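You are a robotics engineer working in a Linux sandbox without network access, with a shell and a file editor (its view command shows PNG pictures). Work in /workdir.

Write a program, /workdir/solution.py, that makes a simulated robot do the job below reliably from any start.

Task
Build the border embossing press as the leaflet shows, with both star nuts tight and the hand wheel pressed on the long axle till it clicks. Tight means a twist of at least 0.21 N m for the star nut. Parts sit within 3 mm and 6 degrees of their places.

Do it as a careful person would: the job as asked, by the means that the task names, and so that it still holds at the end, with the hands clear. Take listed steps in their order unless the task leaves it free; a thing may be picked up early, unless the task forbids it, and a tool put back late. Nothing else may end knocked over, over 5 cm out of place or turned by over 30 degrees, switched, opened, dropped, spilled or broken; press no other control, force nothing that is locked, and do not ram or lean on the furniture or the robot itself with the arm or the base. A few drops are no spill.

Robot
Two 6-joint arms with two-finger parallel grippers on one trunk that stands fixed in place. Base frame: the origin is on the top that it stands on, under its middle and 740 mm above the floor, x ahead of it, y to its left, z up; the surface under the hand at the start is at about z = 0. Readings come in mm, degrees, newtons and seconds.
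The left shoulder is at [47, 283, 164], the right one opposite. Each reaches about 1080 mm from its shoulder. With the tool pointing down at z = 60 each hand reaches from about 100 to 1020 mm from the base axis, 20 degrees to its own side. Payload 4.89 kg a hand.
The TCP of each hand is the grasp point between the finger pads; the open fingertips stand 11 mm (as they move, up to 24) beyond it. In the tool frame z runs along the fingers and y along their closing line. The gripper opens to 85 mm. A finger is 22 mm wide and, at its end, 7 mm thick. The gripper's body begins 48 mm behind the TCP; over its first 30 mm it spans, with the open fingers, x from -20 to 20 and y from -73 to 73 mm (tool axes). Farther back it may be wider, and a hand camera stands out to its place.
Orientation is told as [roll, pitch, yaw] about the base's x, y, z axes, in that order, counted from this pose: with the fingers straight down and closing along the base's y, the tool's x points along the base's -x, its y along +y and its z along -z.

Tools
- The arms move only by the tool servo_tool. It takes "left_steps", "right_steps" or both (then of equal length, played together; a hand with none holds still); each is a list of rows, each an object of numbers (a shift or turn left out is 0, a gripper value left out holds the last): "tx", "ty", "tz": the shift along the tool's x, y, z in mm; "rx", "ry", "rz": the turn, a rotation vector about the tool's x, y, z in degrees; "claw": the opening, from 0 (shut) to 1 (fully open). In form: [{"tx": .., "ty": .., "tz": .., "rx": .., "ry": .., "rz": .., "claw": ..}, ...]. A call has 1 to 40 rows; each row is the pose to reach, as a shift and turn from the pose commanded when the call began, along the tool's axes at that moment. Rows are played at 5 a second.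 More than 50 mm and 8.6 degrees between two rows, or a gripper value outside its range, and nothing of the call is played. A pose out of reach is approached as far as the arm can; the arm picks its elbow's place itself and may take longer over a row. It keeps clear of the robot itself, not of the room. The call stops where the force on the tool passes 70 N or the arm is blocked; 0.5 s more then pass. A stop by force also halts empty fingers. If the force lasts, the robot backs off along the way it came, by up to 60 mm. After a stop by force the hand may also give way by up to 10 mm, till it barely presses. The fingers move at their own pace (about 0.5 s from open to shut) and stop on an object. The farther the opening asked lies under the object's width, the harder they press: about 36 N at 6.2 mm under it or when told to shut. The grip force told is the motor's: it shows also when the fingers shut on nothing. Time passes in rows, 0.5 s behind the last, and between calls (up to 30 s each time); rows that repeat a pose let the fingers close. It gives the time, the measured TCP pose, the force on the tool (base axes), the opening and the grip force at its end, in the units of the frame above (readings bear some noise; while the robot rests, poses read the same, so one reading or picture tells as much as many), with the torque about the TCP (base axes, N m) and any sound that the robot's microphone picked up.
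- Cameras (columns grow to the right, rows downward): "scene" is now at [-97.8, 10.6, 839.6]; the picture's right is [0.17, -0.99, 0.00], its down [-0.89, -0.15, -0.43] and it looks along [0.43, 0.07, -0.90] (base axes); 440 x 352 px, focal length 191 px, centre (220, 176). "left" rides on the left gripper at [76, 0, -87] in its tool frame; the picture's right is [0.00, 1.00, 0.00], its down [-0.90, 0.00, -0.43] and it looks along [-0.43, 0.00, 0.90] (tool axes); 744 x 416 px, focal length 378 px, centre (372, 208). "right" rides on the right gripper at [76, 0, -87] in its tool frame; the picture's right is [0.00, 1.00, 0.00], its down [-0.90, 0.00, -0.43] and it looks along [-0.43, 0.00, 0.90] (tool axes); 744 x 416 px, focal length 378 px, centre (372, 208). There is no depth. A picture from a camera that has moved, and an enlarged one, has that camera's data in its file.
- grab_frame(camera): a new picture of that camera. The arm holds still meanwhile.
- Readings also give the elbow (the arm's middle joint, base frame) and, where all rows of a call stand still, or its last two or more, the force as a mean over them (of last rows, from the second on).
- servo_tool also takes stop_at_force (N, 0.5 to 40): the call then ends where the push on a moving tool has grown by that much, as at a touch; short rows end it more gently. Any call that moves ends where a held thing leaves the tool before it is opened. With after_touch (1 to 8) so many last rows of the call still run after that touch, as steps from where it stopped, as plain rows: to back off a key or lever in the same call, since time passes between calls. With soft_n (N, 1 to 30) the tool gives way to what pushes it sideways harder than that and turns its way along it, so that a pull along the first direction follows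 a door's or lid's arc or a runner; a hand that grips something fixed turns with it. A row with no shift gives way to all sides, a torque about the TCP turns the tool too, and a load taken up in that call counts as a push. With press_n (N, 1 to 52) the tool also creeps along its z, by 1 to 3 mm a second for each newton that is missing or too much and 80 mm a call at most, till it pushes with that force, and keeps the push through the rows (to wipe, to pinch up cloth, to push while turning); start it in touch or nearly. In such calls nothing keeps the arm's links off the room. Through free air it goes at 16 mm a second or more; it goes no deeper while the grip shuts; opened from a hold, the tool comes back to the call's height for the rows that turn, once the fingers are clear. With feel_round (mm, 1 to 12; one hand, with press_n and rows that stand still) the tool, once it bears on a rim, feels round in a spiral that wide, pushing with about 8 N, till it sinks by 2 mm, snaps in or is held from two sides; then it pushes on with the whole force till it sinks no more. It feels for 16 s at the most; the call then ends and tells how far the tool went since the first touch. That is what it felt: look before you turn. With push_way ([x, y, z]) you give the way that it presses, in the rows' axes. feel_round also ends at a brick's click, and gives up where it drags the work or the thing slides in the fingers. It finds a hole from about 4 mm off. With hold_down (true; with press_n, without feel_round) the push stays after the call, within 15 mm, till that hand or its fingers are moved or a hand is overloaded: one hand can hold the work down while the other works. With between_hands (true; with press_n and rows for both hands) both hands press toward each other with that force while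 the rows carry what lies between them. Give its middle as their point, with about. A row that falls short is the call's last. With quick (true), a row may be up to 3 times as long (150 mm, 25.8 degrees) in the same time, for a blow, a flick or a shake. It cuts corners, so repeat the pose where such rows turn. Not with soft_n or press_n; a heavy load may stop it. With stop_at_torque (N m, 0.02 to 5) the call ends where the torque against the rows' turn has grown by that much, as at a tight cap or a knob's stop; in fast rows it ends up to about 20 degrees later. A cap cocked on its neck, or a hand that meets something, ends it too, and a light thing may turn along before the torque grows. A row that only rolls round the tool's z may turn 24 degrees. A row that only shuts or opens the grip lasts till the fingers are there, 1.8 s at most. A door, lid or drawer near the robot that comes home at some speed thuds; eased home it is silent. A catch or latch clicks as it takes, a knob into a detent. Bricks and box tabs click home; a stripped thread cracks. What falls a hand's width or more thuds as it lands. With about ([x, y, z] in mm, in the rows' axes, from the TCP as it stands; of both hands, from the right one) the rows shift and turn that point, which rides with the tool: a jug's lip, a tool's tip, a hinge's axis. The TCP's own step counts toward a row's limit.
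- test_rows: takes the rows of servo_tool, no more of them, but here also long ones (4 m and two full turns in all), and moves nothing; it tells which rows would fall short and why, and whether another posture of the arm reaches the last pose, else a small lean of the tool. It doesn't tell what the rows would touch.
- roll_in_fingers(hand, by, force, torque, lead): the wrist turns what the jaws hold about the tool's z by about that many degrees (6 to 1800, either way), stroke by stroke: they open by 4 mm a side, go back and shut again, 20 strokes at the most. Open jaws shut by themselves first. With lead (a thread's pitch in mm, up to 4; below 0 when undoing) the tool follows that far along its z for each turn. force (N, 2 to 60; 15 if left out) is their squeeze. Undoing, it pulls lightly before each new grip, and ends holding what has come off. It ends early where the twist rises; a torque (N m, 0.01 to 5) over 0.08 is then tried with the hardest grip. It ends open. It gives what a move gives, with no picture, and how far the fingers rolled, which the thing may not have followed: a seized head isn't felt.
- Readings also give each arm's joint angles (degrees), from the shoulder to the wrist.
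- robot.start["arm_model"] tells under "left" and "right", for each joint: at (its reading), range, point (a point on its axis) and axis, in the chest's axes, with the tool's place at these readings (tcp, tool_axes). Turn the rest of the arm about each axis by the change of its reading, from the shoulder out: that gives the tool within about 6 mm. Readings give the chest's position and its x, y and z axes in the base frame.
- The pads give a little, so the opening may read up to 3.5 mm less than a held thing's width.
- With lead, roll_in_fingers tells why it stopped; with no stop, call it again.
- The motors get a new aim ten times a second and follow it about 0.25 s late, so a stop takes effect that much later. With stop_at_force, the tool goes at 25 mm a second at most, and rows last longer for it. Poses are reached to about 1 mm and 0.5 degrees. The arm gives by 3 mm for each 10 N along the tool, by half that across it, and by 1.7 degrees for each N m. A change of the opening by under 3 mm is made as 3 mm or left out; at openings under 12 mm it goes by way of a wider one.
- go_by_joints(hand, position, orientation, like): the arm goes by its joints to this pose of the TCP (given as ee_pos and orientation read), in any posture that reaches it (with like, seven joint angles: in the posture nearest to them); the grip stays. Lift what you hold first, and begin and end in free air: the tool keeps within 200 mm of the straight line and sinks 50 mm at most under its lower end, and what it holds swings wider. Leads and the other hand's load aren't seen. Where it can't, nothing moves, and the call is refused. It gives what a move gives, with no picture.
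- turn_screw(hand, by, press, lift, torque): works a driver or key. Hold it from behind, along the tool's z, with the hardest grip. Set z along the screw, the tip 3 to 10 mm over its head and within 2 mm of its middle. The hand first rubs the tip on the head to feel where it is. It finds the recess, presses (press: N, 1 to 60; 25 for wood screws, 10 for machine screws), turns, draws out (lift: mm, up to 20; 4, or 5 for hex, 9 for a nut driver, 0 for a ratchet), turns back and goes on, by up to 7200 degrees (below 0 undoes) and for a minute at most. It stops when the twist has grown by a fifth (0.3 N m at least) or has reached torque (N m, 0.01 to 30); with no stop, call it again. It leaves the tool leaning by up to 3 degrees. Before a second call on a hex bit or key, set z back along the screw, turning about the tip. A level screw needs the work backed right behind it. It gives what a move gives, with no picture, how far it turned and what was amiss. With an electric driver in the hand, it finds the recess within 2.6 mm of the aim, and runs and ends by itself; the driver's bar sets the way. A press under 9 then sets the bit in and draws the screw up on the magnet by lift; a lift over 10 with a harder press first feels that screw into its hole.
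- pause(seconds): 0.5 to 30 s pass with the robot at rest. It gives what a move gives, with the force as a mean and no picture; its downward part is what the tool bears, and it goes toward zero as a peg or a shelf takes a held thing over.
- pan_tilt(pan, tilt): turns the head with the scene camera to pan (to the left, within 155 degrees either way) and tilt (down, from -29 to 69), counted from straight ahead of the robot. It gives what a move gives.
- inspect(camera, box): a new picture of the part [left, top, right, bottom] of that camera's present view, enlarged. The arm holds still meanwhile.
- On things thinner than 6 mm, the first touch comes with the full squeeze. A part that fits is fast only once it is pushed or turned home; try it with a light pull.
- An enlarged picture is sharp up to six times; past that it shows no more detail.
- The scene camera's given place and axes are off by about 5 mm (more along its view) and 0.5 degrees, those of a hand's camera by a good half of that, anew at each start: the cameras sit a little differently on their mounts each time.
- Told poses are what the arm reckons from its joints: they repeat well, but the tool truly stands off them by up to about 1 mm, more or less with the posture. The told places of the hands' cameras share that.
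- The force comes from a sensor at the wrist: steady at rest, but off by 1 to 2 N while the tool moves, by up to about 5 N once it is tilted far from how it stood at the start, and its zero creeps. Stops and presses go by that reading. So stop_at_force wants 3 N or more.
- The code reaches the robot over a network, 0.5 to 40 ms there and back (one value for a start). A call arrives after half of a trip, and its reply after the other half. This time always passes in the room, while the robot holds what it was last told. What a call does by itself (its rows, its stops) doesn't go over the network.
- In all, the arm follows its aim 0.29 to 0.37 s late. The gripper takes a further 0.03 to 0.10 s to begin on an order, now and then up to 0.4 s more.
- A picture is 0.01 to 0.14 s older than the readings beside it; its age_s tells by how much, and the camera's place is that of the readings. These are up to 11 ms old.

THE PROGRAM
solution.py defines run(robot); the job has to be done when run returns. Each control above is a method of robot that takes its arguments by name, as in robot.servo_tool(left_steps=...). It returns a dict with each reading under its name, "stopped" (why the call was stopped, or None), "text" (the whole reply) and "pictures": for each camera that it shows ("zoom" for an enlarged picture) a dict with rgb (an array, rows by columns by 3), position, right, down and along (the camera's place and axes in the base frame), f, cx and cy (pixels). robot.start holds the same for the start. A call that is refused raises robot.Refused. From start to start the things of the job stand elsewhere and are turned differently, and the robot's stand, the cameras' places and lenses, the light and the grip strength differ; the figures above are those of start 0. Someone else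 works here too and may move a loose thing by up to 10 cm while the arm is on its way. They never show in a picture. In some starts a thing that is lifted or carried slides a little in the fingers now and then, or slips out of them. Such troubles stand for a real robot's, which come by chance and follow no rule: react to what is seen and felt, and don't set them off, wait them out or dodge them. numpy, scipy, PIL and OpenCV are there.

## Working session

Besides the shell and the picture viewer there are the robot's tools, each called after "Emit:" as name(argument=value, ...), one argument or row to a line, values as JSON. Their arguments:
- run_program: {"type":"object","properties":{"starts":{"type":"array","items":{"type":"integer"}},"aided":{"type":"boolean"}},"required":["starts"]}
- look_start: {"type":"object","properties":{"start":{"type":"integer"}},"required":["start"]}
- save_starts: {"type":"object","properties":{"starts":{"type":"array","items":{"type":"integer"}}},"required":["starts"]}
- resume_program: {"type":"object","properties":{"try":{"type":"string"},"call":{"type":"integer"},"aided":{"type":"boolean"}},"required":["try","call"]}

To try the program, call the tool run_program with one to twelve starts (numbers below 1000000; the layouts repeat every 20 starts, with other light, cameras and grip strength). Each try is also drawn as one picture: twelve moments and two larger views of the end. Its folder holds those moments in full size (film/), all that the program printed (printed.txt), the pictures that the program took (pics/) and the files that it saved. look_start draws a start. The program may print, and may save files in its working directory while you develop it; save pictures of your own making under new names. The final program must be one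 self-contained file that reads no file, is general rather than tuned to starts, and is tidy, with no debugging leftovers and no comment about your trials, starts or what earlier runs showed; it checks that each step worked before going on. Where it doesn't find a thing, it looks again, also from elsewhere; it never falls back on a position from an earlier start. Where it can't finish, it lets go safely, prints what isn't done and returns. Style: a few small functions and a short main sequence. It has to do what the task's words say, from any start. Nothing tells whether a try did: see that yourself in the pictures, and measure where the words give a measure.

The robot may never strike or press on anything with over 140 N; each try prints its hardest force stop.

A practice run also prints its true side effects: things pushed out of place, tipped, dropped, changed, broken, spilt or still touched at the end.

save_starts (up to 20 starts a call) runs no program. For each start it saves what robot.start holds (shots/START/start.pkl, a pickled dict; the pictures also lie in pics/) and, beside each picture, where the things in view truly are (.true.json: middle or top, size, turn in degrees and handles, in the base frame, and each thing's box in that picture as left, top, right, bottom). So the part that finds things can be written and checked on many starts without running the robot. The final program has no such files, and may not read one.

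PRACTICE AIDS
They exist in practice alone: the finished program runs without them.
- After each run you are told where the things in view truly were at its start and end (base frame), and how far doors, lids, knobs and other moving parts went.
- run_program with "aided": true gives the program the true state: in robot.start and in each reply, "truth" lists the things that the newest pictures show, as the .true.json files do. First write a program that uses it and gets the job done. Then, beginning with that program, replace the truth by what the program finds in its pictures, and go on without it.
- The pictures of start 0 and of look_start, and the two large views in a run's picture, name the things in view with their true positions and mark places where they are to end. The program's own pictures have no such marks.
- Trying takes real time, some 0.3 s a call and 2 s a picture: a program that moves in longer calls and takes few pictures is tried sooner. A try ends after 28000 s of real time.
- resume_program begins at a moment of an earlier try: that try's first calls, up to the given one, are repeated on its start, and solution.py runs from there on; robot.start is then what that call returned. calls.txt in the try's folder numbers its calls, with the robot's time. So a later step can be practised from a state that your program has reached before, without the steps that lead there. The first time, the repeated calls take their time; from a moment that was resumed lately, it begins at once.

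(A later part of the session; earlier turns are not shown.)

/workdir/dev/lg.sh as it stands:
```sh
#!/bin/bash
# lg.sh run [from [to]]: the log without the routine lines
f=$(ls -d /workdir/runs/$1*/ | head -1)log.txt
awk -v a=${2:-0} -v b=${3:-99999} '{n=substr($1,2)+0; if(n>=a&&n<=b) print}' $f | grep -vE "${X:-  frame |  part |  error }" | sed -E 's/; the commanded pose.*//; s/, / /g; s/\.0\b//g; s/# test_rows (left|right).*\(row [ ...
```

```bash
cd /workdir; sed -n 262,285p src/50_bench.py; X='  frame |  part |  error |# servo|# test|# grab|# inspect' dev/lg.sh 047_start161 | grep -v "^#" | head -150; cat runs/047_start161/printed.txt | head -30
```

```text
        if not views:
            return NO_MATCH
        matches = [self.rate(views, known.kind, refine(views, known.kind.solid, known.pose, near), near) if known
                   else NO_MATCH]
        for leaning in leanings:
            if not leaning or best_of(matches).quality < 0.75:
                matches += [self.rate(views, kind, search(views, kind, middle, attitudes(kind, leaning), near), near)
                            for kind in kinds]
        best = best_of(matches)
        if best.kind is BRASS and best.quality < 0.8:  # a piece of the roller's pattern can pass for a block
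            place = search(views, PATTERN, best.pose[:3, 3], attitudes(PATTERN, False), near)
            if (roller := self.rate(views, PATTERN, place, near)).quality > 0.5:
                return roller if PATTERN in kinds else NO_MATCH
        return best

    def rate(self, views, kind, place, others):
        """How well a part fits there; it has to show its colour too, and not sink into the board or the press."""
        if kind is WHEEL and hole_in_sight(views, place) < 0:
            place = place @ pose(rotation=turn(180 * Z))
        share, length = agreement(views, kind.solid, place, others)
        quality = share * min(1, length / (3 * kind.solid.radius * len(views))) ** 0.5
        possible = (quality > 0.4 and place[2, 3] < 190
                    and colour_share(views, kind, place, others)[0] > (0.3 if kind.colour == "dark" else 0.45)
                    and distance(kind.solid, place, [(BOARD, self.board)] + self.press()) > -4.5)
[36] mount left 6 [-0.9 -1.9 -4.2 -0.2 0.1 0] frame [354.9 -0.7 9.6 -0 -0 -0.2]
[56] mount right 6 [0.3 1.4 -7.6 -0 -0.1 0.1] frame [355.7 0.8 9.2 0.1 -0.1 -0]
[78] found white block 0.87 [205.5 148.7 25.8] [-0 0 53]
[78] found top plate 0.84 [440.2 -224 22.9] [-1 0 -0]
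[78] found feed tray 0.84 [360.6 -370.3 34.1] [-1 -1 53]
[78] found star nut 0.83 [370.5 -150.9 18.1] [5 -1 25]
[78] found black block 0.82 [160.9 231 20] [2 -23 6]
[78] found black block 0.82 [178.6 -449.2 12.8] [0 1 90]
[78] found brass block 0.81 [290.6 -133.8 18.6] [1 -1 3]
[78] found star nut 0.81 [365.3 -266.9 18.3] [4 -0 -4]
[78] found brass block 0.8 [289.6 134.3 19.1] [-1 -0 -3]
[78] found hand wheel 0.79 [250.8 -343.8 32.4] [-2 2 -0]
[78] found white block 0.77 [238.5 -124.1 25] [-0 -0 50]
[78] found feed tray 0.75 [435.7 379.2 35.9] [-0 0 56]
[78] found pattern roller 0.69 [370.2 214.4 22.4] [1 23 0]
[86] doubt [440.3 214.1 26.3] ['rubber roller'] 0.74
[86] found rubber roller 0.74 [440.1 214.6 23.4] [0 3 -0]
[92] examined brass block 2 0.96 [0.4 0.2 -1.8]
[95] hover left 21 [-4 0 19.3] [0 -0 -3] 37 [-0 0.3 0 -0.3 0.1 0] 0.96
[97] down [-0 -0 0.2 0.1 0.1 -0] [-0.6 0.3 0.4] None
[99] shut 20.9 [-0.5 -0.1 1.2]
[113] in [0 0 0] [-0.2 0.3 -0.2 0.1 -0.1 0.2] [-0.6 0.4 0.9]
[117] check brass block [0.3 0.4 -0.8 -0 -0.1 0] True
[117] SAVED 1 real 640 cpu 101
[125] examined white block 2 0.97 [-0.1 -0.2 -1.4]
[125] examined brass block 2 0.94 [0 -0.5 -2.2]
[128] hover right 21 [4 0 19.3] [-0 -0 3] 37 [-0.1 -0.3 -0.1 0 0.2 -0] 0.96
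[130] down [-0.1 0.6 -0.5 -0 0.2 -0] [0.5 -0.6 0.6] None
[132] shut 20.9 [0.9 -0.6 0.9]
[147] in [0 0 0] [0.3 0.4 -0.3 -0.1 -0.3 0.3] [0.8 -0.5 0.7]
[151] check brass block [0.2 0.4 -0.8 0 -0.4 0.2] True
[151] SAVED 2 real 745 cpu 119
[160] examined rubber roller 2 0.72 [-0.2 -0 0.6]
[163] hover left 29 [0 0 14.6] [-4 4 -90] 45 [0.2 -0.1 -0.1 0.2 -1.6 -0.1] 0.78
[165] down [-0.3 -0 -0.3 0.2 0.4 -0.1] [-0.2 0 0.2] None
[167] shut 28.8 [1.3 -0.8 4]
[181] in [0 0 0] [0.2 0 -0.1 -0.3 0.3 -0.1] [-0.5 0.1 -2.1]
[185] check rubber roller [-0.3 -0.1 -0.5 -0.5 0 -0.1] True
[185] SAVED 3 real 821 cpu 130
[193] examined white block 2 0.94 [0.3 -0 -1.1]
[196] hover left 21 [0 0 19.3] [-0 0 53] 37 [0.1 -0.1 0 0.2 0 0.1] 0.98
[198] down [0.2 -0.7 1.1 -0 0 0.1] [-0.2 0 0] None
[200] shut 20.9 [0.4 -0.1 0.2]
[215] in [0 1 0] [-0.5 0.1 -0.1 -0 -0.4 -0.1] [-1.1 -0.8 1.6]
[219] check white block [-0.4 0.3 -0.6 -0.1 0.2 -0.1] True
[219] SAVED 4 real 905 cpu 142
[228] examined white block 2 0.93 [-0 -0.1 -0.2]
[231] hover right 21 [0 0 19.3] [0 -0 50] 37 [0.1 -0.2 0.3 -0 0.1 0.1] 0.97
[233] down [-0.8 0.7 0.5 0.2 -0.1 0] [0.7 -0.9 0.6] None
[235] shut 20.9 [0.7 -0.5 1.1]
[252] in [-0 -1 -0] [0.1 -0.4 -0.2 0 -0.1 0.2] [0.9 0 1.8]
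[256] check white block [0.1 -0.2 -0.6 0 -0.2 0.2] True
[256] SAVED 5 real 992 cpu 154
[265] examined pattern roller 2 0.73 [-0.3 0.3 1.3]
[268] hover left 29 [0 0 14.6] [-4 4 -90] 45 [-0 -0.2 0.1 0 3.1 -0.1] 0.79
[270] down [-0.5 -0.6 0.7 0 0.3 0] [0.2 -0.6 0.4] None
[272] shut 28.8 [2.3 -0.3 2]
[288] in [0 0 0] [0.5 -1 -0.2 0.1 0.3 -0] [-0.1 -0.1 -2.1]
[292] check pattern roller [0.1 -1 -0.9 0.1 -0 0.1] True
[292] SAVED 6 real 1070 cpu 165
[300] examined black block 2 0.91 [0.2 -0.1 -1.1]
[303] hover left 21 [-14.6 0 25.4] [-12 -1 -173] 37 [-0.2 0.1 0.1 -0.1 0 -0] 0.96
[305] down [-1.1 -0.2 -0.2 -0 0.2 0.1] [-0.2 -0.7 0.7] None
[307] shut 20.9 [-0.5 -0.6 0.2]
[322] in [0 1 0] [-0.6 0 -0.2 -0.5 0.1 -0.1] [0.5 -0.4 1.5]
[326] check black block [-0.3 -0 -0.4 -0.1 0.1 0.1] True
[326] SAVED 7 real 1140 cpu 175
[338] examined black block 2 0.51 [-0 -1.1 -1.8]
[338] missing ['black block']
[355] doubt [179.3 -449.7 10.9] ['black block'] 0
[355]   heap [185 -301.9 27.5] 30 76
[365] doubt [185 -301.9 27.5] ['black block'] 0
[365]   heap [184.7 -301.3 70.8] 26 46
[374] doubt [184.7 -301.3 70.8] ['black block'] 0
[374]   heap [184 -306 49] 7 20
[380] doubt [184 -306 49] ['black block'] 0
[380] missing ['black block']
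[411] doubt [179 -451 20] ['black block'] 0
[411]   heap [385 1 34.5] 14 100
[420] doubt [385 1 34.5] ['black block'] 0.46
[420]   heap [378 -6.4 112] 11 86
[428] doubt [378 -6.4 112] ['black block'] 0.57
[428]   heap [407.6 -14 35.8] 9 75
[434] doubt [407.6 -14 35.8] ['black block'] 0
[434] missing ['black block']
[445]   heap [400.4 -14.7 32.9] 10 39
[445]   heap [497 70 14] 5 29
[445]   heap [400.8 77 21] 4 24
[445]   heap [497 143.5 14] 4 20
[445]   heap [359.3 39.7 116.7] 3 16
[445]   heap [294 -14 31.5] 2 13
[445] missing ['black block']
[473] doubt [179.1 -448.7 13.2] ['black block'] 0
[480] doubt [118.9 -343.4 20] ['black block'] 0
[486] doubt [102.5 -335.8 20] ['black block'] 0
[493] doubt [671.5 -499.2 20] ['black block'] 0
[500] doubt [737.3 369 20] ['black block'] 0
[506] doubt [560.5 561.9 24.2] ['black block'] 0
[512] doubt [614.8 572.6 19.7] ['black block'] 0
[518] doubt [613.7 570.2 21.4] ['black block'] 0
[518]   heap [382.9 -1.2 37.4] 23 165
[526] doubt [382.9 -1.2 37.4] ['black block'] 0
[526]   heap [381.7 8.9 121.8] 15 142
[534] doubt [381.7 8.9 121.8] ['black block'] 0.61
[534] found black block 0.61 [373.4 17.9 122.6] [48 -84 98]
[534]   heap [403.5 -14 35.6] 11 127
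[534] PRINT Hitch: the black block was not where it had been.
[534] TRACE 
[547] frame [0 0.7 0 0 0 0] 0.79 0.6
[547] review black block 0.75 6.19
[553] examined black block 2 0.61 [-6.3 7.7 13.3]
[556] hover left 26 [-24 6.4 0] [-7 -22 -1] 42 [3.5 3.8 3 1.1 0.2 1] 0.25
[556] PRINT Hitch: the black block has moved.
[556] TRACE 
[569] frame [0.1 0.6 0 0 0 0.1] 0.83 0.67
[569] review black block 0.77 4.97
[575] examined black block 2 0.64 [-1.3 1.5 -5.8]
[580] hover right 21 [11.6 0 20.2] [26 -53 93] 37 [-1.8 0.2 0.5 -0 0.1 -0.3] 0.38
[580] PRINT Hitch: the black block has moved.
[580] TRACE 
[591] frame [0.2 0.6 0 -0 0 0.1] 0.85 0.65
[591] review black block 0.77 4.97
[597] examined black block 2 0.66 [-10.2 3.3 -1.6]
[600] hover left 21 [18.6 0 16.2] [-52 -39 -77] 37 [-4.5 0.7 -3.8 -0.2 0.2 -0.2] 0.55
[602] down [1.7 17.1 12 -0.7 -0.2 -0.3] [1.4 -6.6 1.4] stopped in row 8 (left hand): the force on the tool changed by as much as was asked
[602] shut 37.3 [1.4 -6.6 1.4]
[604] PRINT Hitch: the fingers missed the black block.
[604] TRACE 
[617] frame [0.3 0.6 0 -0 0 0] 0.82 0.61
[617] review black block 0.75 4.27
[623] examined black block 2 0.64 [0.4 -0.7 1.2]
[626] hover left 21 [-27.4 0 11.2] [-32 -18 -85] 37 [6.1 1.1 -2.3 0.5 -0.4 0.7] 0.51
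[628] down [-0.9 0.7 -0.3 0.2 0.3 -0.3] [0 -0.9 -0.6] None
[630] shut 0 [-0.7 -0.7 -0.7]
[632] PRINT Hitch: the fingers missed the black block.
[632] TRACE 
[645] frame [0.3 0.9 0 -0 0 0.1] 0.79 0.55
[645] review black block 0.79 4.43
[651] examined black block 2 0.63 [-6.5 -3 12.7]
[656] hover right 34 [0 19.1 11] [57 0 170] 50 [-1.7 -2.5 3.2 -0.2 0.5 -0.4] 0.26
[656] PRINT Hitch: the black block has moved.
[656] TRACE 
[667] frame [0.2 0.6 0 -0 -0 0] 0.82 0.61
[667] review black block 0.77 4.68
[673] examined black block 2 0.61 [-1 1.7 11.2]
[676] hover left 26 [-10.5 -2.8 0] [-8 22 1] 42 [-2.8 -0.1 0 1.6 0.1 -0.6] 0.4
[676] PRINT Hitch: the black block has moved.
[676] TRACE 
[689] frame [0 0.6 0 -0 0 0.1] 0.74 0.6
[689] review black block 0.76 5.15
Hitch: the black block was not where it had been.
Hitch: the black block has moved.
Hitch: the black block has moved.
Hitch: the fingers missed the black block.
Hitch: the fingers missed the black block.
Hitch: the black block has moved.
Hitch: the black block has moved.
Hitch: the black block has moved.
Hitch: the black block has moved.
Hitch: the black block has moved.
Hitch: the fingers missed the black block.
Hitch: the black block has moved.
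Not done: black block, feed tray, feed tray, top plate, star nut, star nut, hand wheel.
```

View /workdir/runs/047_start161/k338.jpg

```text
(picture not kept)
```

```bash
cd /workdir; cat dev/replay.py dev/sheet.py dev/dbg.py dev/mock.py; ls runs/047_start161 | tail -40; sed -n 325,385p runs/047_start161/calls.txt | cut -c1-160; ls runs/047_start161/pics | head -150 | tr '\n' ' '
```

```text
import sys,glob,json,types,pickle
import numpy as np,cv2
src=''.join(open(f).read() for f in sorted(glob.glob('/workdir/src/*.py')))+open('/workdir/dev/dbg.py').read()
exec(compile(src,'sol','exec'),globals())
def note(*a):
    def f(x):
        if isinstance(x,np.ndarray): return np.round(x,1).tolist()
        if isinstance(x,(float,np.floating)): return round(float(x),2)
        if isinstance(x,(tuple,list)): return [f(y) for y in x]
        return x
    _print(*[f(x) for x in a],flush=True)
print=_print
def dump(v): pass
class FakeArm:
    def __init__(s,sign): s.foot=np.array([47.,283*sign,164]); s.sign=sign; s.lens=Lens()
def load(d,n,lens,gap=85):
    f=glob.glob(f'{d}/pics/{n:03d}_*.png')[0]; j=json.load(open(f[:-3]+'json')); j['rgb']=cv2.imread(f)[:,:,::-1].copy()
    v=View(j,lens,[]); v.hand=[(finger_shape(gap),v.told@inv(CAMERA))]; v.n=n; return v
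def setup(d):
    """Bench and lenses from the survey pictures of a run."""
    st=pickle.load(open('/workdir/shots/0/start.pkl','rb'))
    arms=[FakeArm(1),FakeArm(-1)]
    for a,s in zip(arms,('left','right')): a.foot=np.add(st['arm_model'][s]['point'][0],st['chest position'])
    files=[f.split('/')[-1][:-4].split('_') for f in sorted(glob.glob(d+'/pics/*.png'))][3:]
    files=[(int(n),k) for n,k in files]
    i=next(i for i,(n,k) in enumerate(files) if k=='zoom')
    wide=[load(d,n,arms[k=='right'].lens) for n,k in files[:i]]
    for a in arms: a.lens.blue=board_colour([v for v in wide if v.lens is a.lens])
    b=Bench(wide,arms); fr=[]
    for a,part in zip(arms,(files[i:i+6],files[i+6:i+12])):
        a.lens.mount,f=calibrate([load(d,n,a.lens) for n,k in part],b.frame); fr.append(f)
    b.frame=nudged(fr[0],difference(*fr)/2); b.lay_out(wide)
    for n,k in files[i+12:]:
        if k=='zoom': break
        wide.append(load(d,n,arms[k=='right'].lens))
    return b,arms,wide
def show(m): return (round(float(m.quality),2),m.kind and m.kind.name,None if m.pose is None else (m.pose[:3,3].round(1).tolist(),turn_vector(m.pose[:3,:3]).round().tolist()))
def draw(views,things,name):
    ims=[]
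    for view in views:
        im=cv2.resize(view.rgb[:,:,::-1].copy(),(744,416)); k=744/view.size[0]
        for s,p in things:
            for u,v in view.project(visible_edges(view,s,p)[0]): cv2.circle(im,(int(((u+.5)*k-.5)*16),int(((v+.5)*k-.5)*16)),10,(0,255,0),-1,cv2.LINE_AA,4)
        ims.append(im[::-1,::-1])
    cv2.imwrite(name,np.hstack(ims))
def dataset(name):
    st=pickle.load(open(f'/tmp/ds/{name}.pkl','rb')); b=bench_of(st); lenses=[]
    for a in st['arms']:
        l=Lens(); l.mount,l.blue=a['mount'],a['blue']; lenses.append(l)
    d='/workdir/runs/'+name
    return d,b,lenses,[load(d,n,lenses[k]) for n,k in st['wide']]
import sys,cv2,numpy as np,glob
d=sys.argv[1]; names=sys.argv[3:]
ims=[]
for n in names:
    f=glob.glob(f'{d}/pics/{int(n):03d}_*.png')[0]
    im=cv2.resize(cv2.imread(f),(496,277))[::-1,::-1].copy(); cv2.putText(im,f.split('/')[-1],(5,18),0,0.6,(0,255,255),2); ims.append(im)
while len(ims)%3: ims.append(np.zeros_like(ims[0]))
cv2.imwrite(sys.argv[2],np.vstack([np.hstack(ims[i:i+3]) for i in range(0,len(ims),3)]))


import pickle, time, os
_CALLS=[0]; _T0=time.time()
def note(*a):
    def f(x):
        if isinstance(x,np.ndarray): return np.round(x,1).tolist()
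        if isinstance(x,(float,np.floating)): return round(float(x),2)
        if isinstance(x,(tuple,list)): return [f(y) for y in x]
        return x
    with open('log.txt','a') as o: print(f'[{_CALLS[0]}]',*[f(x) for x in a],file=o,flush=True)
_print=print
def print(*a,**k):
    if 'file' not in k: note('PRINT',*a)
    _print(*a,**k)
def keep(views,things,others=()):
    ims=[]
    for view in views:
        im=cv2.resize(view.rgb[:,:,::-1].copy(),(744,416)); k=744/view.size[0]
        for s,p in things:
            for u,v in view.project(visible_edges(view,s,p,[o for o in list(others)+things if o[0] is not s])[0]): cv2.circle(im,(int(((u+.5)*k-.5)*16),int(((v+.5)*k-.5)*16)),10,(0,255,0),-1,cv2.LINE_AA,4)
        ims.append(im[::-1,::-1])
    if ims: cv2.imwrite(f'k{_CALLS[0]:03d}.jpg',np.hstack(ims),[1,80])
_B=[None]
def trace(e):
    import traceback
    return ''.join(traceback.format_exception(e)) if isinstance(e,ValueError) else ''
def state(w):
    b=w.bench
    return dict(calls=_CALLS[0],arms=[dict(mount=a.lens.mount,blue=a.lens.blue,hold=a.hold,foot=a.foot,held=a.held and b.things.index(a.held)) for a in w.arms],
        board=b.board,bare=np.packbits(b.bare),frame=b.frame,leaflet=b.fixed[-1][1],borders=[p for _,p in b.borders],clutter=[(s.corners,p) for s,p in b.clutter],things=[(t.kind.name,t.pose,bool(t.seat)) for t in b.things])
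def dump(views):
    pickle.dump(dict(state=state(_B[0]),views=[dict(told=v.told,mount=v.lens.mount,focal=v.focal,centre=v.centre,png=cv2.imencode('.png',v.rgb)[1],blue=v.lens.blue,tool=v.hand[0][1]) for v in views]),open(f'views_{_CALLS[0]}.pkl','wb'))
class Counted:
    def __init__(s,r): 
        s.r=r; s.start=dict(r.start); s.Refused=r.Refused
        if len(s.start.get('pictures',{}))<3: s.start['pictures']=pickle.load(open('/workdir/shots/0/start.pkl','rb'))['pictures']
    def __getattr__(s,n):
        def call(**k):
            _CALLS[0]+=1; r=getattr(s.r,n)(**k)
            extra=[l for l in r['text'].split('\n') if not l.startswith(('clock','left_','right_','chest','head ','left joints','right joints','hardest press','stops so far')) and 'changed by as much' not in l and 'every row is in' not in l]
            if extra and n not in ('inspect','grab_frame'): note('  #',n,' / '.join(extra)[:130 if n=='test_rows' else 400])
            return r
        return call
def save(w,name):
    pickle.dump(state(w),open(f'state_{name}.pkl','wb')); note('SAVED',name,'real %.0f cpu %.0f'%(time.time()-_T0,time.process_time()))
def bench_of(st):
    b=Bench.__new__(Bench); K={k.name:k for k in NEEDED}
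    b.bare=np.unpackbits(st['bare'])[:GRID[...,0].size].reshape(GRID.shape[:2])>0
    b.board,b.frame=st['board'],st['frame']; b.feet=[(ARM_FOOT,pose(a['foot'])) for a in st['arms']]; b.fixed=b.feet+[(leaflet_shape(424),st['leaflet'])]; b.things=[]; b.doubts=[]; b.clutter=[(Solid([c],step=8),p) for c,p in st.get('clutter',[])]; b.borders=[(BORDER,p) for p in st['borders']]
    for n,p,i in st['things']: b.things.append(Thing(K[n],p)); b.things[-1].seat=min((s for s in SEATS if s.kind is K[n]),key=lambda s:np.linalg.norm(apply(b.frame,s.middle)-p[:3,3])) if i else None
    return b
def restore(w,path):
    st=pickle.load(open(path,'rb')); st=st.get('state',st); _CALLS[0]=st['calls']; b=w.bench=bench_of(st)
    for t in b.things: t.fast=bool(t.seat and t.seat.short)
    for a,d in zip(w.arms,st['arms']): a.lens.mount,a.lens.blue,a.hold=d['mount'],d['blue'],d['hold']; a.held=None if d['held'] is None else b.things[d['held']]
RESUME=None
def resume(w):
    _B[0]=w
    if RESUME: restore(w,RESUME)
_choose=Builder.choose; _FUT=[0]
def choose(self,seat):
    if _FUT[0]>=2: raise Trouble('given up')
    try: r=_choose(self,seat)
    except Trouble: _FUT[0]+=1; raise
    _FUT[0]=0; return r
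Builder.choose=choose
import sys,glob,pickle,time,os
os.makedirs('/tmp/mock',exist_ok=True); os.chdir('/tmp/mock')
for f in sorted(glob.glob('/workdir/src/*.py'))+['/workdir/dev/dbg.py']: exec(compile(open(f).read(),f,'exec'))
print=_print
def note(*a): _print(*[np.round(x,2).tolist() if isinstance(x,np.ndarray) else round(float(x),2) if isinstance(x,(float,np.floating)) else x for x in a])
np.set_printoptions(precision=1,suppress=True,linewidth=170)
class Mock:
    class Refused(Exception): pass
    def __init__(s): s.start=pickle.load(open('/workdir/shots/0/start.pkl','rb'))
    def test_rows(s,**k): return {'text':''}
def shop(path):
    w=Builder(Mock()); restore(w,glob.glob('/workdir/runs/'+path)[0]); _B[0]=w
    for a in w.arms: a.pose=a.aim=pose((400,a.sign*500,340),TOOL_DOWN)
    return w
def load_views(path):
    d=pickle.load(open(glob.glob('/workdir/runs/'+path)[0],'rb')); vs=[]
    for v in d['views']:
        t=v['told']; pic=dict(right=t[:3,0],down=t[:3,1],along=t[:3,2],position=t[:3,3],f=v['focal'],cx=v['centre'][0]+.5,cy=v['centre'][1]+.5,rgb=cv2.imdecode(v['png'],1))
        L=Lens(); L.mount,L.blue=v['mount'],v['blue']; vs.append(View(pic,L,[(finger_shape(85),v['tool'])]))
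    return bench_of(d['state']),vs
def draw(view,things,others=(),col=(0,255,0),im=None):
    if im is None: im=view.rgb[:,:,::-1].copy()
    for s,p in things:
        for u,v in view.project(visible_edges(view,s,p,others)[0]): cv2.circle(im,(int(u*16),int(v*16)),10,col,-1,cv2.LINE_AA,4)
    return im
def grid(ims,cols,out='/workdir/view/a.png',scale=1):
    ims=list(ims)+[ims[0]*0]*(-len(ims)%cols); M=np.vstack([np.hstack(ims[i:i+cols]) for i in range(0,len(ims),cols)])
    cv2.imwrite(out,cv2.resize(M,None,fx=scale,fy=scale,interpolation=cv2.INTER_AREA))
def desc(t): return f'{t[:3,3].round()} point {t[:3,2].round(2).tolist()} y {t[:3,1].round(2).tolist()}'
import json
def pic_views(run,calls,st):
    """views of the pictures taken at these call numbers"""
    d=glob.glob('/workdir/runs/'+run)[0]; fs=sorted(glob.glob(d+'/pics/*.json'),key=lambda f:int(os.path.basename(f).split('_')[0]))
    fs=[f for f in fs if not os.path.basename(f).startswith('000') and 'true' not in f]
    cs=[int(l.split()[0]) for l in open(d+'/calls.txt') if l.split()[-1] in('inspect','grab_frame')]
    out=[]
    for c,f in zip(cs[-len(fs):],fs):
        if c in calls:
            p=json.load(open(f)); p['rgb']=cv2.imread(f[:-4]+'png')[:,:,::-1].copy(); out.append(p)
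    return out
def as_view(p,arm,gap=85):
    v=View(p,arm.lens,[]); v.hand=[(finger_shape(gap),v.told@inv(CAMERA))]; return v
k656.jpg
k673.jpg
k676.jpg
k695.jpg
k700.jpg
k717.jpg
k720.jpg
k739.jpg
k744.jpg
k762.jpg
k765.jpg
k790.jpg
k795.jpg
log.txt
pics
printed.txt
solution.py
state_1.pkl
state_2.pkl
state_3.pkl
state_4.pkl
state_5.pkl
state_6.pkl
state_7.pkl
views_347.pkl
views_403.pkl
views_445.pkl
views_465.pkl
views_547.pkl
views_569.pkl
views_591.pkl
views_617.pkl
views_645.pkl
views_667.pkl
views_689.pkl
views_711.pkl
views_733.pkl
views_756.pkl
views_78.pkl
views_784.pkl
325 533.7 s inspect
326 533.7 s inspect
327 535.5 s test_rows
328 538.9 s servo_tool
329 539.9 s servo_tool
330 539.9 s test_rows
331 547.9 s servo_tool
332 548.0 s inspect
333 550.6 s test_rows
334 559.2 s servo_tool
335 567.8 s servo_tool
336 575.4 s servo_tool
337 576.4 s servo_tool
338 576.4 s inspect
339 587.5 s test_rows
340 594.5 s servo_tool
341 594.5 s grab_frame
342 594.7 s test_rows
343 600.9 s servo_tool
344 600.9 s grab_frame
345 601.0 s test_rows
346 605.8 s servo_tool
347 605.8 s grab_frame
348 607.9 s test_rows
349 615.3 s servo_tool
350 615.3 s inspect
351 618.2 s test_rows
352 626.8 s servo_tool
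353 635.4 s servo_tool
354 643.0 s servo_tool
355 643.0 s inspect
356 673.0 s test_rows
357 681.6 s servo_tool
358 683.0 s servo_tool
359 683.0 s test_rows
360 687.2 s servo_tool
361 688.2 s servo_tool
362 688.2 s inspect
363 688.3 s test_rows
364 691.9 s servo_tool
365 691.9 s inspect
366 699.2 s test_rows
367 705.2 s servo_tool
368 706.2 s servo_tool
369 706.2 s test_rows
370 710.6 s servo_tool
371 710.6 s inspect
372 710.7 s test_rows
373 714.3 s servo_tool
374 714.3 s inspect
375 721.5 s test_rows
376 725.1 s servo_tool
377 725.1 s inspect
378 725.2 s test_rows
379 728.8 s servo_tool
380 728.8 s inspect
381 736.0 s test_rows
382 740.4 s servo_tool
383 740.4 s test_rows
384 743.6 s servo_tool
385 744.6 s servo_tool
000_left.json 000_left.png 000_right.json 000_right.png 000_scene.json 000_scene.png 005_left.json 005_left.png 009_left.json 009_left.png 014_right.json 014_right.png 018_right.json 018_right.png 024_zoom.json 024_zoom.png 028_zoom.json 028_zoom.png 032_zoom.json 032_zoom.png 035_zoom.json 035_zoom.png 039_zoom.json 039_zoom.png 042_zoom.json 042_zoom.png 049_zoom.json 049_zoom.png 052_zoom.json 052_zoom.png 056_zoom.json 056_zoom.png 059_zoom.json 059_zoom.png 063_zoom.json 063_zoom.png 066_zoom.json 066_zoom.png 073_left.json 073_left.png 076_left.json 076_left.png 079_left.json 079_left.png 085_right.json 085_right.png 088_right.json 088_right.png 092_right.json 092_right.png 098_zoom.json 098_zoom.png 102_zoom.json 102_zoom.png 105_zoom.json 105_zoom.png 109_zoom.json 109_zoom.png 113_zoom.json 113_zoom.png 126_zoom.json 126_zoom.png 127_zoom.json 127_zoom.png 130_zoom.json 130_zoom.png 131_zoom.json 131_zoom.png 137_zoom.json 137_zoom.png 138_zoom.json 138_zoom.png 144_zoom.json 144_zoom.png 147_zoom.json 147_zoom.png 151_zoom.json 151_zoom.png 163_zoom.json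 163_zoom.png 164_zoom.json 164_zoom.png 169_zoom.json 169_zoom.png 170_zoom.json 170_zoom.png 175_zoom.json 175_zoom.png 176_zoom.json 176_zoom.png 183_zoom.json 183_zoom.png 186_zoom.json 186_zoom.png 190_zoom.json 190_zoom.png 202_zoom.json 202_zoom.png 203_zoom.json 203_zoom.png 207_zoom.json 207_zoom.png 208_zoom.json 208_zoom.png 212_zoom.json 212_zoom.png 213_zoom.json 213_zoom.png 219_zoom.json 219_zoom.png 222_zoom.json 222_zoom.png 226_zoom.json 226_zoom.png 237_zoom.json 237_zoom.png 238_zoom.json 238_zoom.png 244_zoom.json 244_zoom.png 245_zoom.json 245_zoom.png 249_zoom.json 249_zoom.png 250_zoom.json 250_zoom.png 257_zoom.json 257_zoom.png 260_zoom.json 260_zoom.png 263_zoom.json 263_zoom.png 276_zoom.json 276_zoom.png 277_zoom.json 277_zoom.png 282_zoom.json 282_zoom.png 283_zoom.json 283_zoom.png 289_zoom.json 289_zoom.png 290_zoom.json 290_zoom.png 296_zoom.json 296_zoom.png 299_zoom.json 299_zoom.png 303_zoom.json 303_zoom.png 
```

```bash
cd /workdir; cat src/40_arm.py; cat src/20_solid.py
```

```text
# ---------------------------------------------------------------- the arms

TOOL_DOWN = np.diag([-1.0, 1, -1])
CAMERA = pose((76, 0, -87), np.column_stack([Y, turn(-25.5 * Y) @ -X, turn(-25.5 * Y) @ Z]))
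FULL_GAP, EMPTY = 85, 5
LAG = np.repeat((0.9, 0.45), 3)  # how far the tool may rest from its commanded pose
MAST = np.array([-100, 0])       # where the head stands


class Posture(NamedTuple):
    """How an arm stands."""
    heading: float
    twist: float       # the last joint's angle
    wrist: np.ndarray  # points along the wrist, from the hand to the forearm
    elbow: np.ndarray  # where the forearm begins
    slack: float       # how far the arm is from its limits


def fingertip(gap):
    """How far the fingertips stand beyond the TCP."""
    return np.interp(gap, (0, 21, 35, 51, 68, 85), (24, 23.3, 22, 19.5, 15.8, 11))


def hand_pieces(gap):
    """The convex pieces of the fingers, the gripper's body and the camera."""
    tip, pieces = fingertip(gap), []
    for j in both(1):
        y = j * (gap / 2 + np.array([0, 7, 14, 31]))
        pieces += [box(both(11), y[:2], (tip - 37.5, tip)), box(both(8), y[1:3], (tip - 40, tip - 6))]
        pieces.append(np.vstack([box(both(15), y[[0, 2]], [tip - 38]), box(both(15), y[[0, 3]], [tip - 47]),
                                 box(both(18), (7 * j, 70 * j), (-95, -68))]))
    return pieces + [box(both(16), both(20), (-95, -49)), cylinder(39, -142 * Z, -97 * Z, 12),
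                     box((-54, -30), both(17), (-120, -85)), box((66, 97), both(13), (-117, -84))]


@functools.cache
def hand_shape(gap):
    return Solid(hand_pieces(gap), step=5)


@functools.cache
def finger_shape(gap):
    """The fingers as the hand's camera sees them, with a margin."""
    return Solid([piece + 0.8 * np.sign(piece - piece.mean(axis=0)) for piece in hand_pieces(gap)[:6]])


def tool_axes(pointing, yaw):
    """The rotation of a tool that is turned by yaw while it points down, and then swung to point that way."""
    return swing(-Z, pointing) @ turn(yaw * Z) @ TOOL_DOWN


class Arm:
    """One arm with its gripper and camera."""

    def __init__(self, robot, side):
        self.robot, self.side = robot, side
        self.foot = np.add(robot.start["arm_model"][side]["point"][0], robot.start["chest position"])
        self.sign = np.sign(self.foot[1])
        self.lens = Lens()
        self.held = None  # the part in the fingers
        self.hold = None  # the tool's pose in that part's axes
        self.width = 0    # the gap at which it is held
        self.aim = None   # the pose last commanded, which rows count from
        self.sounds = ""
        self.read(robot.start)

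    def read(self, reply):
        """Takes in the readings, and notices if the held part has gone."""
        angles = reply[self.side + "_orientation"]
        self.pose = pose(reply[self.side + "_ee_pos"],
                         Rotation.from_euler("xyz", angles, degrees=True).as_matrix() @ TOOL_DOWN)
        lag = np.zeros(6) if self.aim is None else difference(self.pose, self.aim)
        self.aim = nudged(self.pose, lag.clip(-LAG, LAG) * (abs(lag) < 3 * LAG))
        self.gap = reply[self.side + "_finger_gap"]
        self.force = np.array(reply[self.side + "_force"])
        self.stopped = reply["stopped"]
        self.sounds += str(reply.get("heard", ""))
        if self.held and self.gap < max(EMPTY, self.width - 6):
            self.width = self.gap
            raise Trouble(f"the {self.held.kind.name} has slipped")

    def posture(self, tool):
        """How the arm stands for a pose of the tool, from the lengths of its links."""
        pointing = tool[:3, 2]
        wrist = tool[:3, 3] - 242 * pointing
        dx, dy = (wrist - self.foot)[:2]
        heading = np.arctan2(dy, dx) + self.sign * np.arcsin(min(1, 134 / np.hypot(dx, dy)))
        ahead, left = np.array([[np.cos(heading), np.sin(heading), 0], [-np.sin(heading), np.cos(heading), 0]])
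        outward, aside = unit(np.cross(pointing, left)), self.sign * left
        twist = np.degrees(np.arctan2(np.cross(outward, tool[:3, 0]) @ pointing, -outward @ tool[:3, 0]))
        knee, shoulder = wrist - 100 * outward, self.foot - 137 * aside
        span = np.linalg.norm(knee - shoulder)
        lean = (np.arctan2((knee - shoulder) @ ahead, (knee - shoulder)[2])
                - np.arccos(min(1, (425 ** 2 + span ** 2 - 392 ** 2) / (2 * 425 * span))))
        elbow = shoulder + 425 * (np.sin(lean) * ahead + np.cos(lean) * Z)
        hand = apply(tool, hand_shape(FULL_GAP).corners)
        points = np.array([wrist + 70 * pointing, wrist, wrist - 25 * pointing, wrist + 20 * outward, knee,
                           knee + 65 * aside, knee + 130 * aside])
        slack = min(span - 158, 790 - span, 166 - abs(twist), np.linalg.norm(elbow[:2] - MAST) - 150,
                    from_line(hand, shoulder, elbow) - 95, from_line(hand, self.foot, self.foot - 80 * Z) - 115,
                    from_line(hand, elbow + 130 * aside, knee + 126 * aside) - 88,
                    np.linalg.norm((np.vstack([hand, points]) - self.foot * (1, -1, 1))[:, :2], axis=1).min() - 240)
        return Posture(np.degrees(heading), twist, points, elbow + 130 * aside, slack)

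    def bulk(self):
        """The hand, the wrist and the forearm as they stand now, as (solid, pose)."""
        posture = self.posture(self.pose)
        joints = [self.pose[:3, 3] - 120 * self.pose[:3, 2], *posture.wrist[[1, 4, 6]], posture.elbow]
        links = [cylinder(58, a - 15 * unit(b - a), b + 50 * unit(b - a), 8) for a, b in zip(joints, joints[1:])]
        return [(hand_shape(round(self.gap)), self.pose), (Solid(links, step=15), np.eye(4))]

    def yaw(self, tool):
        """The tool's yaw, counted so that it doesn't jump within the last joint's range."""
        flat = swing(tool[:3, 2], -Z) @ tool[:3, :3] @ TOOL_DOWN
        rough = sum(self.posture(tool)[:2])
        return rough + (np.degrees(np.arctan2(flat[1, 0], flat[0, 0])) - rough + 180) % 360 - 180

    def line(self, start, end, step=40):
        """Poses along the straight way between two poses, close enough together to be rows."""
        yaws = self.yaw(start), self.yaw(end)
        shift = end[:3, 3] - start[:3, 3]
        count = int(max(np.linalg.norm(shift) / step, np.hypot(angle(start[:3, 2], end[:3, 2]) * 1.3,
                                                               yaws[1] - yaws[0]) / 7) - 1e-6) + 1
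        return [pose(start[:3, 3] + t * shift, tool_axes((1 - t) * start[:3, 2] + t * end[:3, 2],
                                                         (1 - t) * yaws[0] + t * yaws[1]))
                for t in np.arange(1, count + 1) / count]

    def rows(self, poses, gap=None):
        """The poses as the servo's rows."""
        rows, twist = [], np.zeros(3)
        for step in (inv(self.aim) @ tool for tool in poses):
            short = turn_vector(step[:3, :3])
            twist = min((short, short - 360 * unit(short)), key=lambda way: np.linalg.norm(way - twist))
            rows.append(dict(zip(("tx", "ty", "tz", "rx", "ry", "rz"), np.r_[step[:3, 3], twist].tolist())))
            if gap is not None:
                rows[-1]["claw"] = float(np.clip(gap / FULL_GAP, 0, 1))
        return {self.side + "_steps": rows}

    def play(self, poses, gap=None, **options):
        """Moves through the poses; tells whether it got to the end without a stop."""
        for i in range(0, len(poses), 40):
            reply = self.robot.servo_tool(**self.rows(poses[i:i + 40], gap), **options)
            self.aim = poses[i:i + 40][-1]
            self.read(reply)
            if self.stopped:
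                return False
        return True

    def travel(self, poses, gap):
        """Moves through poses in free air; if something is in the way after all, it backs off the way it came."""
        way = [self.aim] + poses
        if not self.play(poses, gap):
            reached = np.argmin([np.linalg.norm(difference(self.pose, tool)) for tool in way])
            for tool in way[:max(reached, 1)][::-1][:3]:
                self.move(tool, step=20)
            raise Trouble(f"the {self.side} arm has met something on its way")

    def move(self, tool, gap=None, step=40, **options):
        return self.play(self.line(self.aim, tool, step) + [tool], gap, **options)

    def shift(self, by, step=40, **options):
        return self.move(shifted(self.aim, by), step=step, **options)

    def grip(self, gap):
        self.play([self.aim], gap)

    def roll(self, by, **options):
        """Turns what is between the fingers about the tool's axis; tells how far."""
        reply = self.robot.roll_in_fingers(hand=self.side, by=by, **options)
        self.aim = None
        self.read(reply)
        return abs(reply["fingers rolled"])

    def feel(self):
        self.read(self.robot.pause(seconds=0.5))

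    def part_pose(self):
        return self.pose @ inv(self.hold)

    def settle(self, tool, point=0 * Z, slack=0.55):
        """Takes out what is left of the way to a pose, at a point in the tool's axes; tells whether it is there.

        The arm moves in steps of a millimetre, so the corrections are whole millimetres too.
        """
        for _ in range(3):
            error = np.r_[apply(tool, point) - apply(self.pose, point), difference(self.pose, tool)[3:]]
            if np.all(abs(error) < slack * np.repeat((1, 0.6), 3)):
                break
            if np.linalg.norm(self.force) > 20:
                return False
            twist = error[3:] * (abs(error[3:]) > 0.6 * slack)
            shift = error[:3] - np.cross(np.radians(twist), self.pose[:3, :3] @ point)
            if not self.move(nudged(self.aim, np.r_[shift.round(), twist]), step=10, stop_at_force=15):
                return False
        return abs(difference(self.pose, tool)).max() < 4

    def reaches(self, poses):
        """Whether the robot says that it can follow the poses."""
        some = np.unique(np.linspace(len(poses) - 1, 0, min(len(poses), 30)).round().astype(int))
        return "fall short" not in self.robot.test_rows(**self.rows([poses[i] for i in some]))["text"]

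    def view(self, middle=None, half=None):
        """A picture from the hand's camera; enlarged to about half mm around a point if one is given."""
        if middle is None:
            reply, name = self.robot.grab_frame(camera=self.side), self.side
        else:
            reply, name = self.robot.inspect(camera=self.side, box=self.region(middle, half)), "zoom"
        return View(reply["pictures"][name], self.lens, [(finger_shape(round(self.gap)), self.pose)])

    def region(self, middle, half):
        """The box of pixels that shows about half mm around a point."""
        whole = self.robot.start["pictures"][self.side]
        size = np.array(whole["rgb"].shape[1::-1])
        local = apply(inv(self.pose @ CAMERA @ self.lens.mount), middle)
        scale = whole["f"] / max(local[2], 1)
        extent = size / 2 * np.clip(scale * half / (size[1] / 2), 1 / 6, 1)
        pixel = np.clip(scale * local[:2] + (whole["cx"], whole["cy"]), extent, size - extent)
        return [int(v) for v in np.r_[pixel - extent, pixel + extent].round()]


def eye_of(tool):
    return (tool @ CAMERA)[:3, 3]


def looking(target, distance, slant, yaw):
    """The tool pose whose camera faces the target from that distance, so many degrees off the vertical."""
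    rotation = turn(yaw * Z) @ turn((25.5 - slant) * Y) @ TOOL_DOWN
    return pose(target - rotation @ (CAMERA[:3, 3] + distance * CAMERA[:3, 2]), rotation)


# ---------------------------------------------------------------- shapes

class Solid:
    """A shape made of convex pieces, with sample points along its edges and printed or drilled marks."""

    def __init__(self, pieces, marks=(), step=1.5):
        self.pieces = [np.asarray(piece, float) for piece in pieces]
        hulls = [ConvexHull(piece) for piece in self.pieces]
        self.planes = [np.unique(hull.equations.round(5), axis=0) for hull in hulls]
        self.corners = np.vstack(self.pieces)
        self.radius = np.linalg.norm(self.corners, axis=1).max()
        self.bounds = self.corners.min(axis=0), self.corners.max(axis=0)
        self.step = step
        self.lines = [line for hull in hulls for line in self.hull_edges(hull)]
        self.lines += [(a, b, n, n) for ring, n in marks for a, b in zip(ring, np.roll(ring, 1, 0))]

    @staticmethod
    def hull_edges(hull):
        """The edges of a convex piece: both ends and both face normals."""
        for i, neighbours in enumerate(hull.neighbors):
            for k, j in enumerate(neighbours):
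                n1, n2 = hull.equations[i, :3], hull.equations[j, :3]
                if j > i and n1 @ n2 < 0.9999:
                    a, b = hull.points[np.delete(hull.simplices[i], k)]
                    yield a, b, n1, n2

    def edges(self):
        """Points on the outer edges: place, direction, both face normals, length, and whether sharp."""
        rows = []
        for a, b, n1, n2 in self.lines:
            length = np.linalg.norm(b - a)
            count = max(1, round(length / self.step))
            rows += [np.r_[a + (b - a) * (i + 0.5) / count, (b - a) / length, n1, n2, length / count]
                     for i in range(count)]
        point, along, n1, n2, length = np.split(np.array(rows), [3, 6, 9, 12], axis=1)
        bend = np.sum(n1 * n2, axis=1, keepdims=True)
        beyond = [point + 0.2 * unit(a - b * bend) - 0.02 * b for a, b in ((n1, n2), (n2, n1))]
        outer = (bend[:, 0] > 0.9999) | ((self.clearance(beyond[0]) > 0) & (self.clearance(beyond[1]) > 0))
        sharp = (bend[:, 0] < 0.8) | (bend[:, 0] > 0.9999)
        return [v[outer] for v in (point, along, n1, n2, length[:, 0], sharp)]

    def inside(self):
        """Points spread through the shape."""
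        points = box(*(np.linspace(low, high, 14)[1:-1] for low, high in zip(*self.bounds)))
        return points[self.clearance(points) < 0]

    def clearance(self, points):
        """A lower bound of each point's distance from the shape; negative inside."""
        return np.min([(points @ e[:, :3].T + e[:, 3]).max(axis=1) for e in self.planes], axis=0)

    def nearest(self, points, enough):
        """The clearance of the nearest of many points, up to enough."""
        points = points[np.all((points > self.bounds[0] - enough) & (points < self.bounds[1] + enough), axis=1)]
        return min(enough, self.clearance(points).min()) if len(points) else enough

    def hides(self, points, eye):
        """Which of the points this shape hides from the eye."""
        behind = np.zeros(len(points), bool)
        for e in self.planes:
            near, far = points @ e[:, :3].T + e[:, 3] + 0.02, e[:, :3] @ eye + e[:, 3] + 0.02
            cut = near / (near - far + 1e-12)
            enter = np.where(near > far, cut, 0).max(axis=1).clip(0)
            leave = np.where(near > far, 1, cut).min(axis=1)
            behind |= enter < leave
        return behind


def hidden(points, eye, things):
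    """Which of the points the things, as (solid, pose), hide from the eye."""
    return np.any([solid.hides(apply(inv(place), points), apply(inv(place), eye)) for solid, place in things], axis=0)


def apart(solid, place, obstacles, enough=12):
    """The least distance of a placed solid from the obstacles, up to enough."""
    corners, least = apply(place, solid.corners), enough
    low, high = corners.min(axis=0) - enough, corners.max(axis=0) + enough
    for other, where in obstacles:
        theirs = apply(where, other.corners)
        if np.all(theirs.min(axis=0) < high) and np.all(theirs.max(axis=0) > low):
            between = inv(where) @ place
            least = min(least, other.nearest(apply(between, solid.edges[0]), least),
                        solid.nearest(apply(inv(between), other.edges[0]), least))
    return least


def distance(solid, place, obstacles, enough=12):
    """The least distance of a placed solid from the table and the obstacles, up to enough."""
    return min(apply(place, solid.corners)[:, 2].min(), apart(solid, place, obstacles, enough))


def box(xs, ys, zs):
    """All the points with these coordinates."""
    return np.array(list(itertools.product(xs, ys, zs)), float)


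def both(value):
    return -value, value


def circle(radius, centre=(0, 0, 0), axis=Z, sides=24):
    a = np.arange(sides) * 2 * np.pi / sides
    return radius * np.c_[np.cos(a), np.sin(a), 0 * a] @ swing(Z, axis).T + centre


def cylinder(radius, start, end, sides=24):
    axis = np.subtract(end, start)
    return np.vstack([circle(radius, centre, axis, sides) for centre in (start, end)])
```

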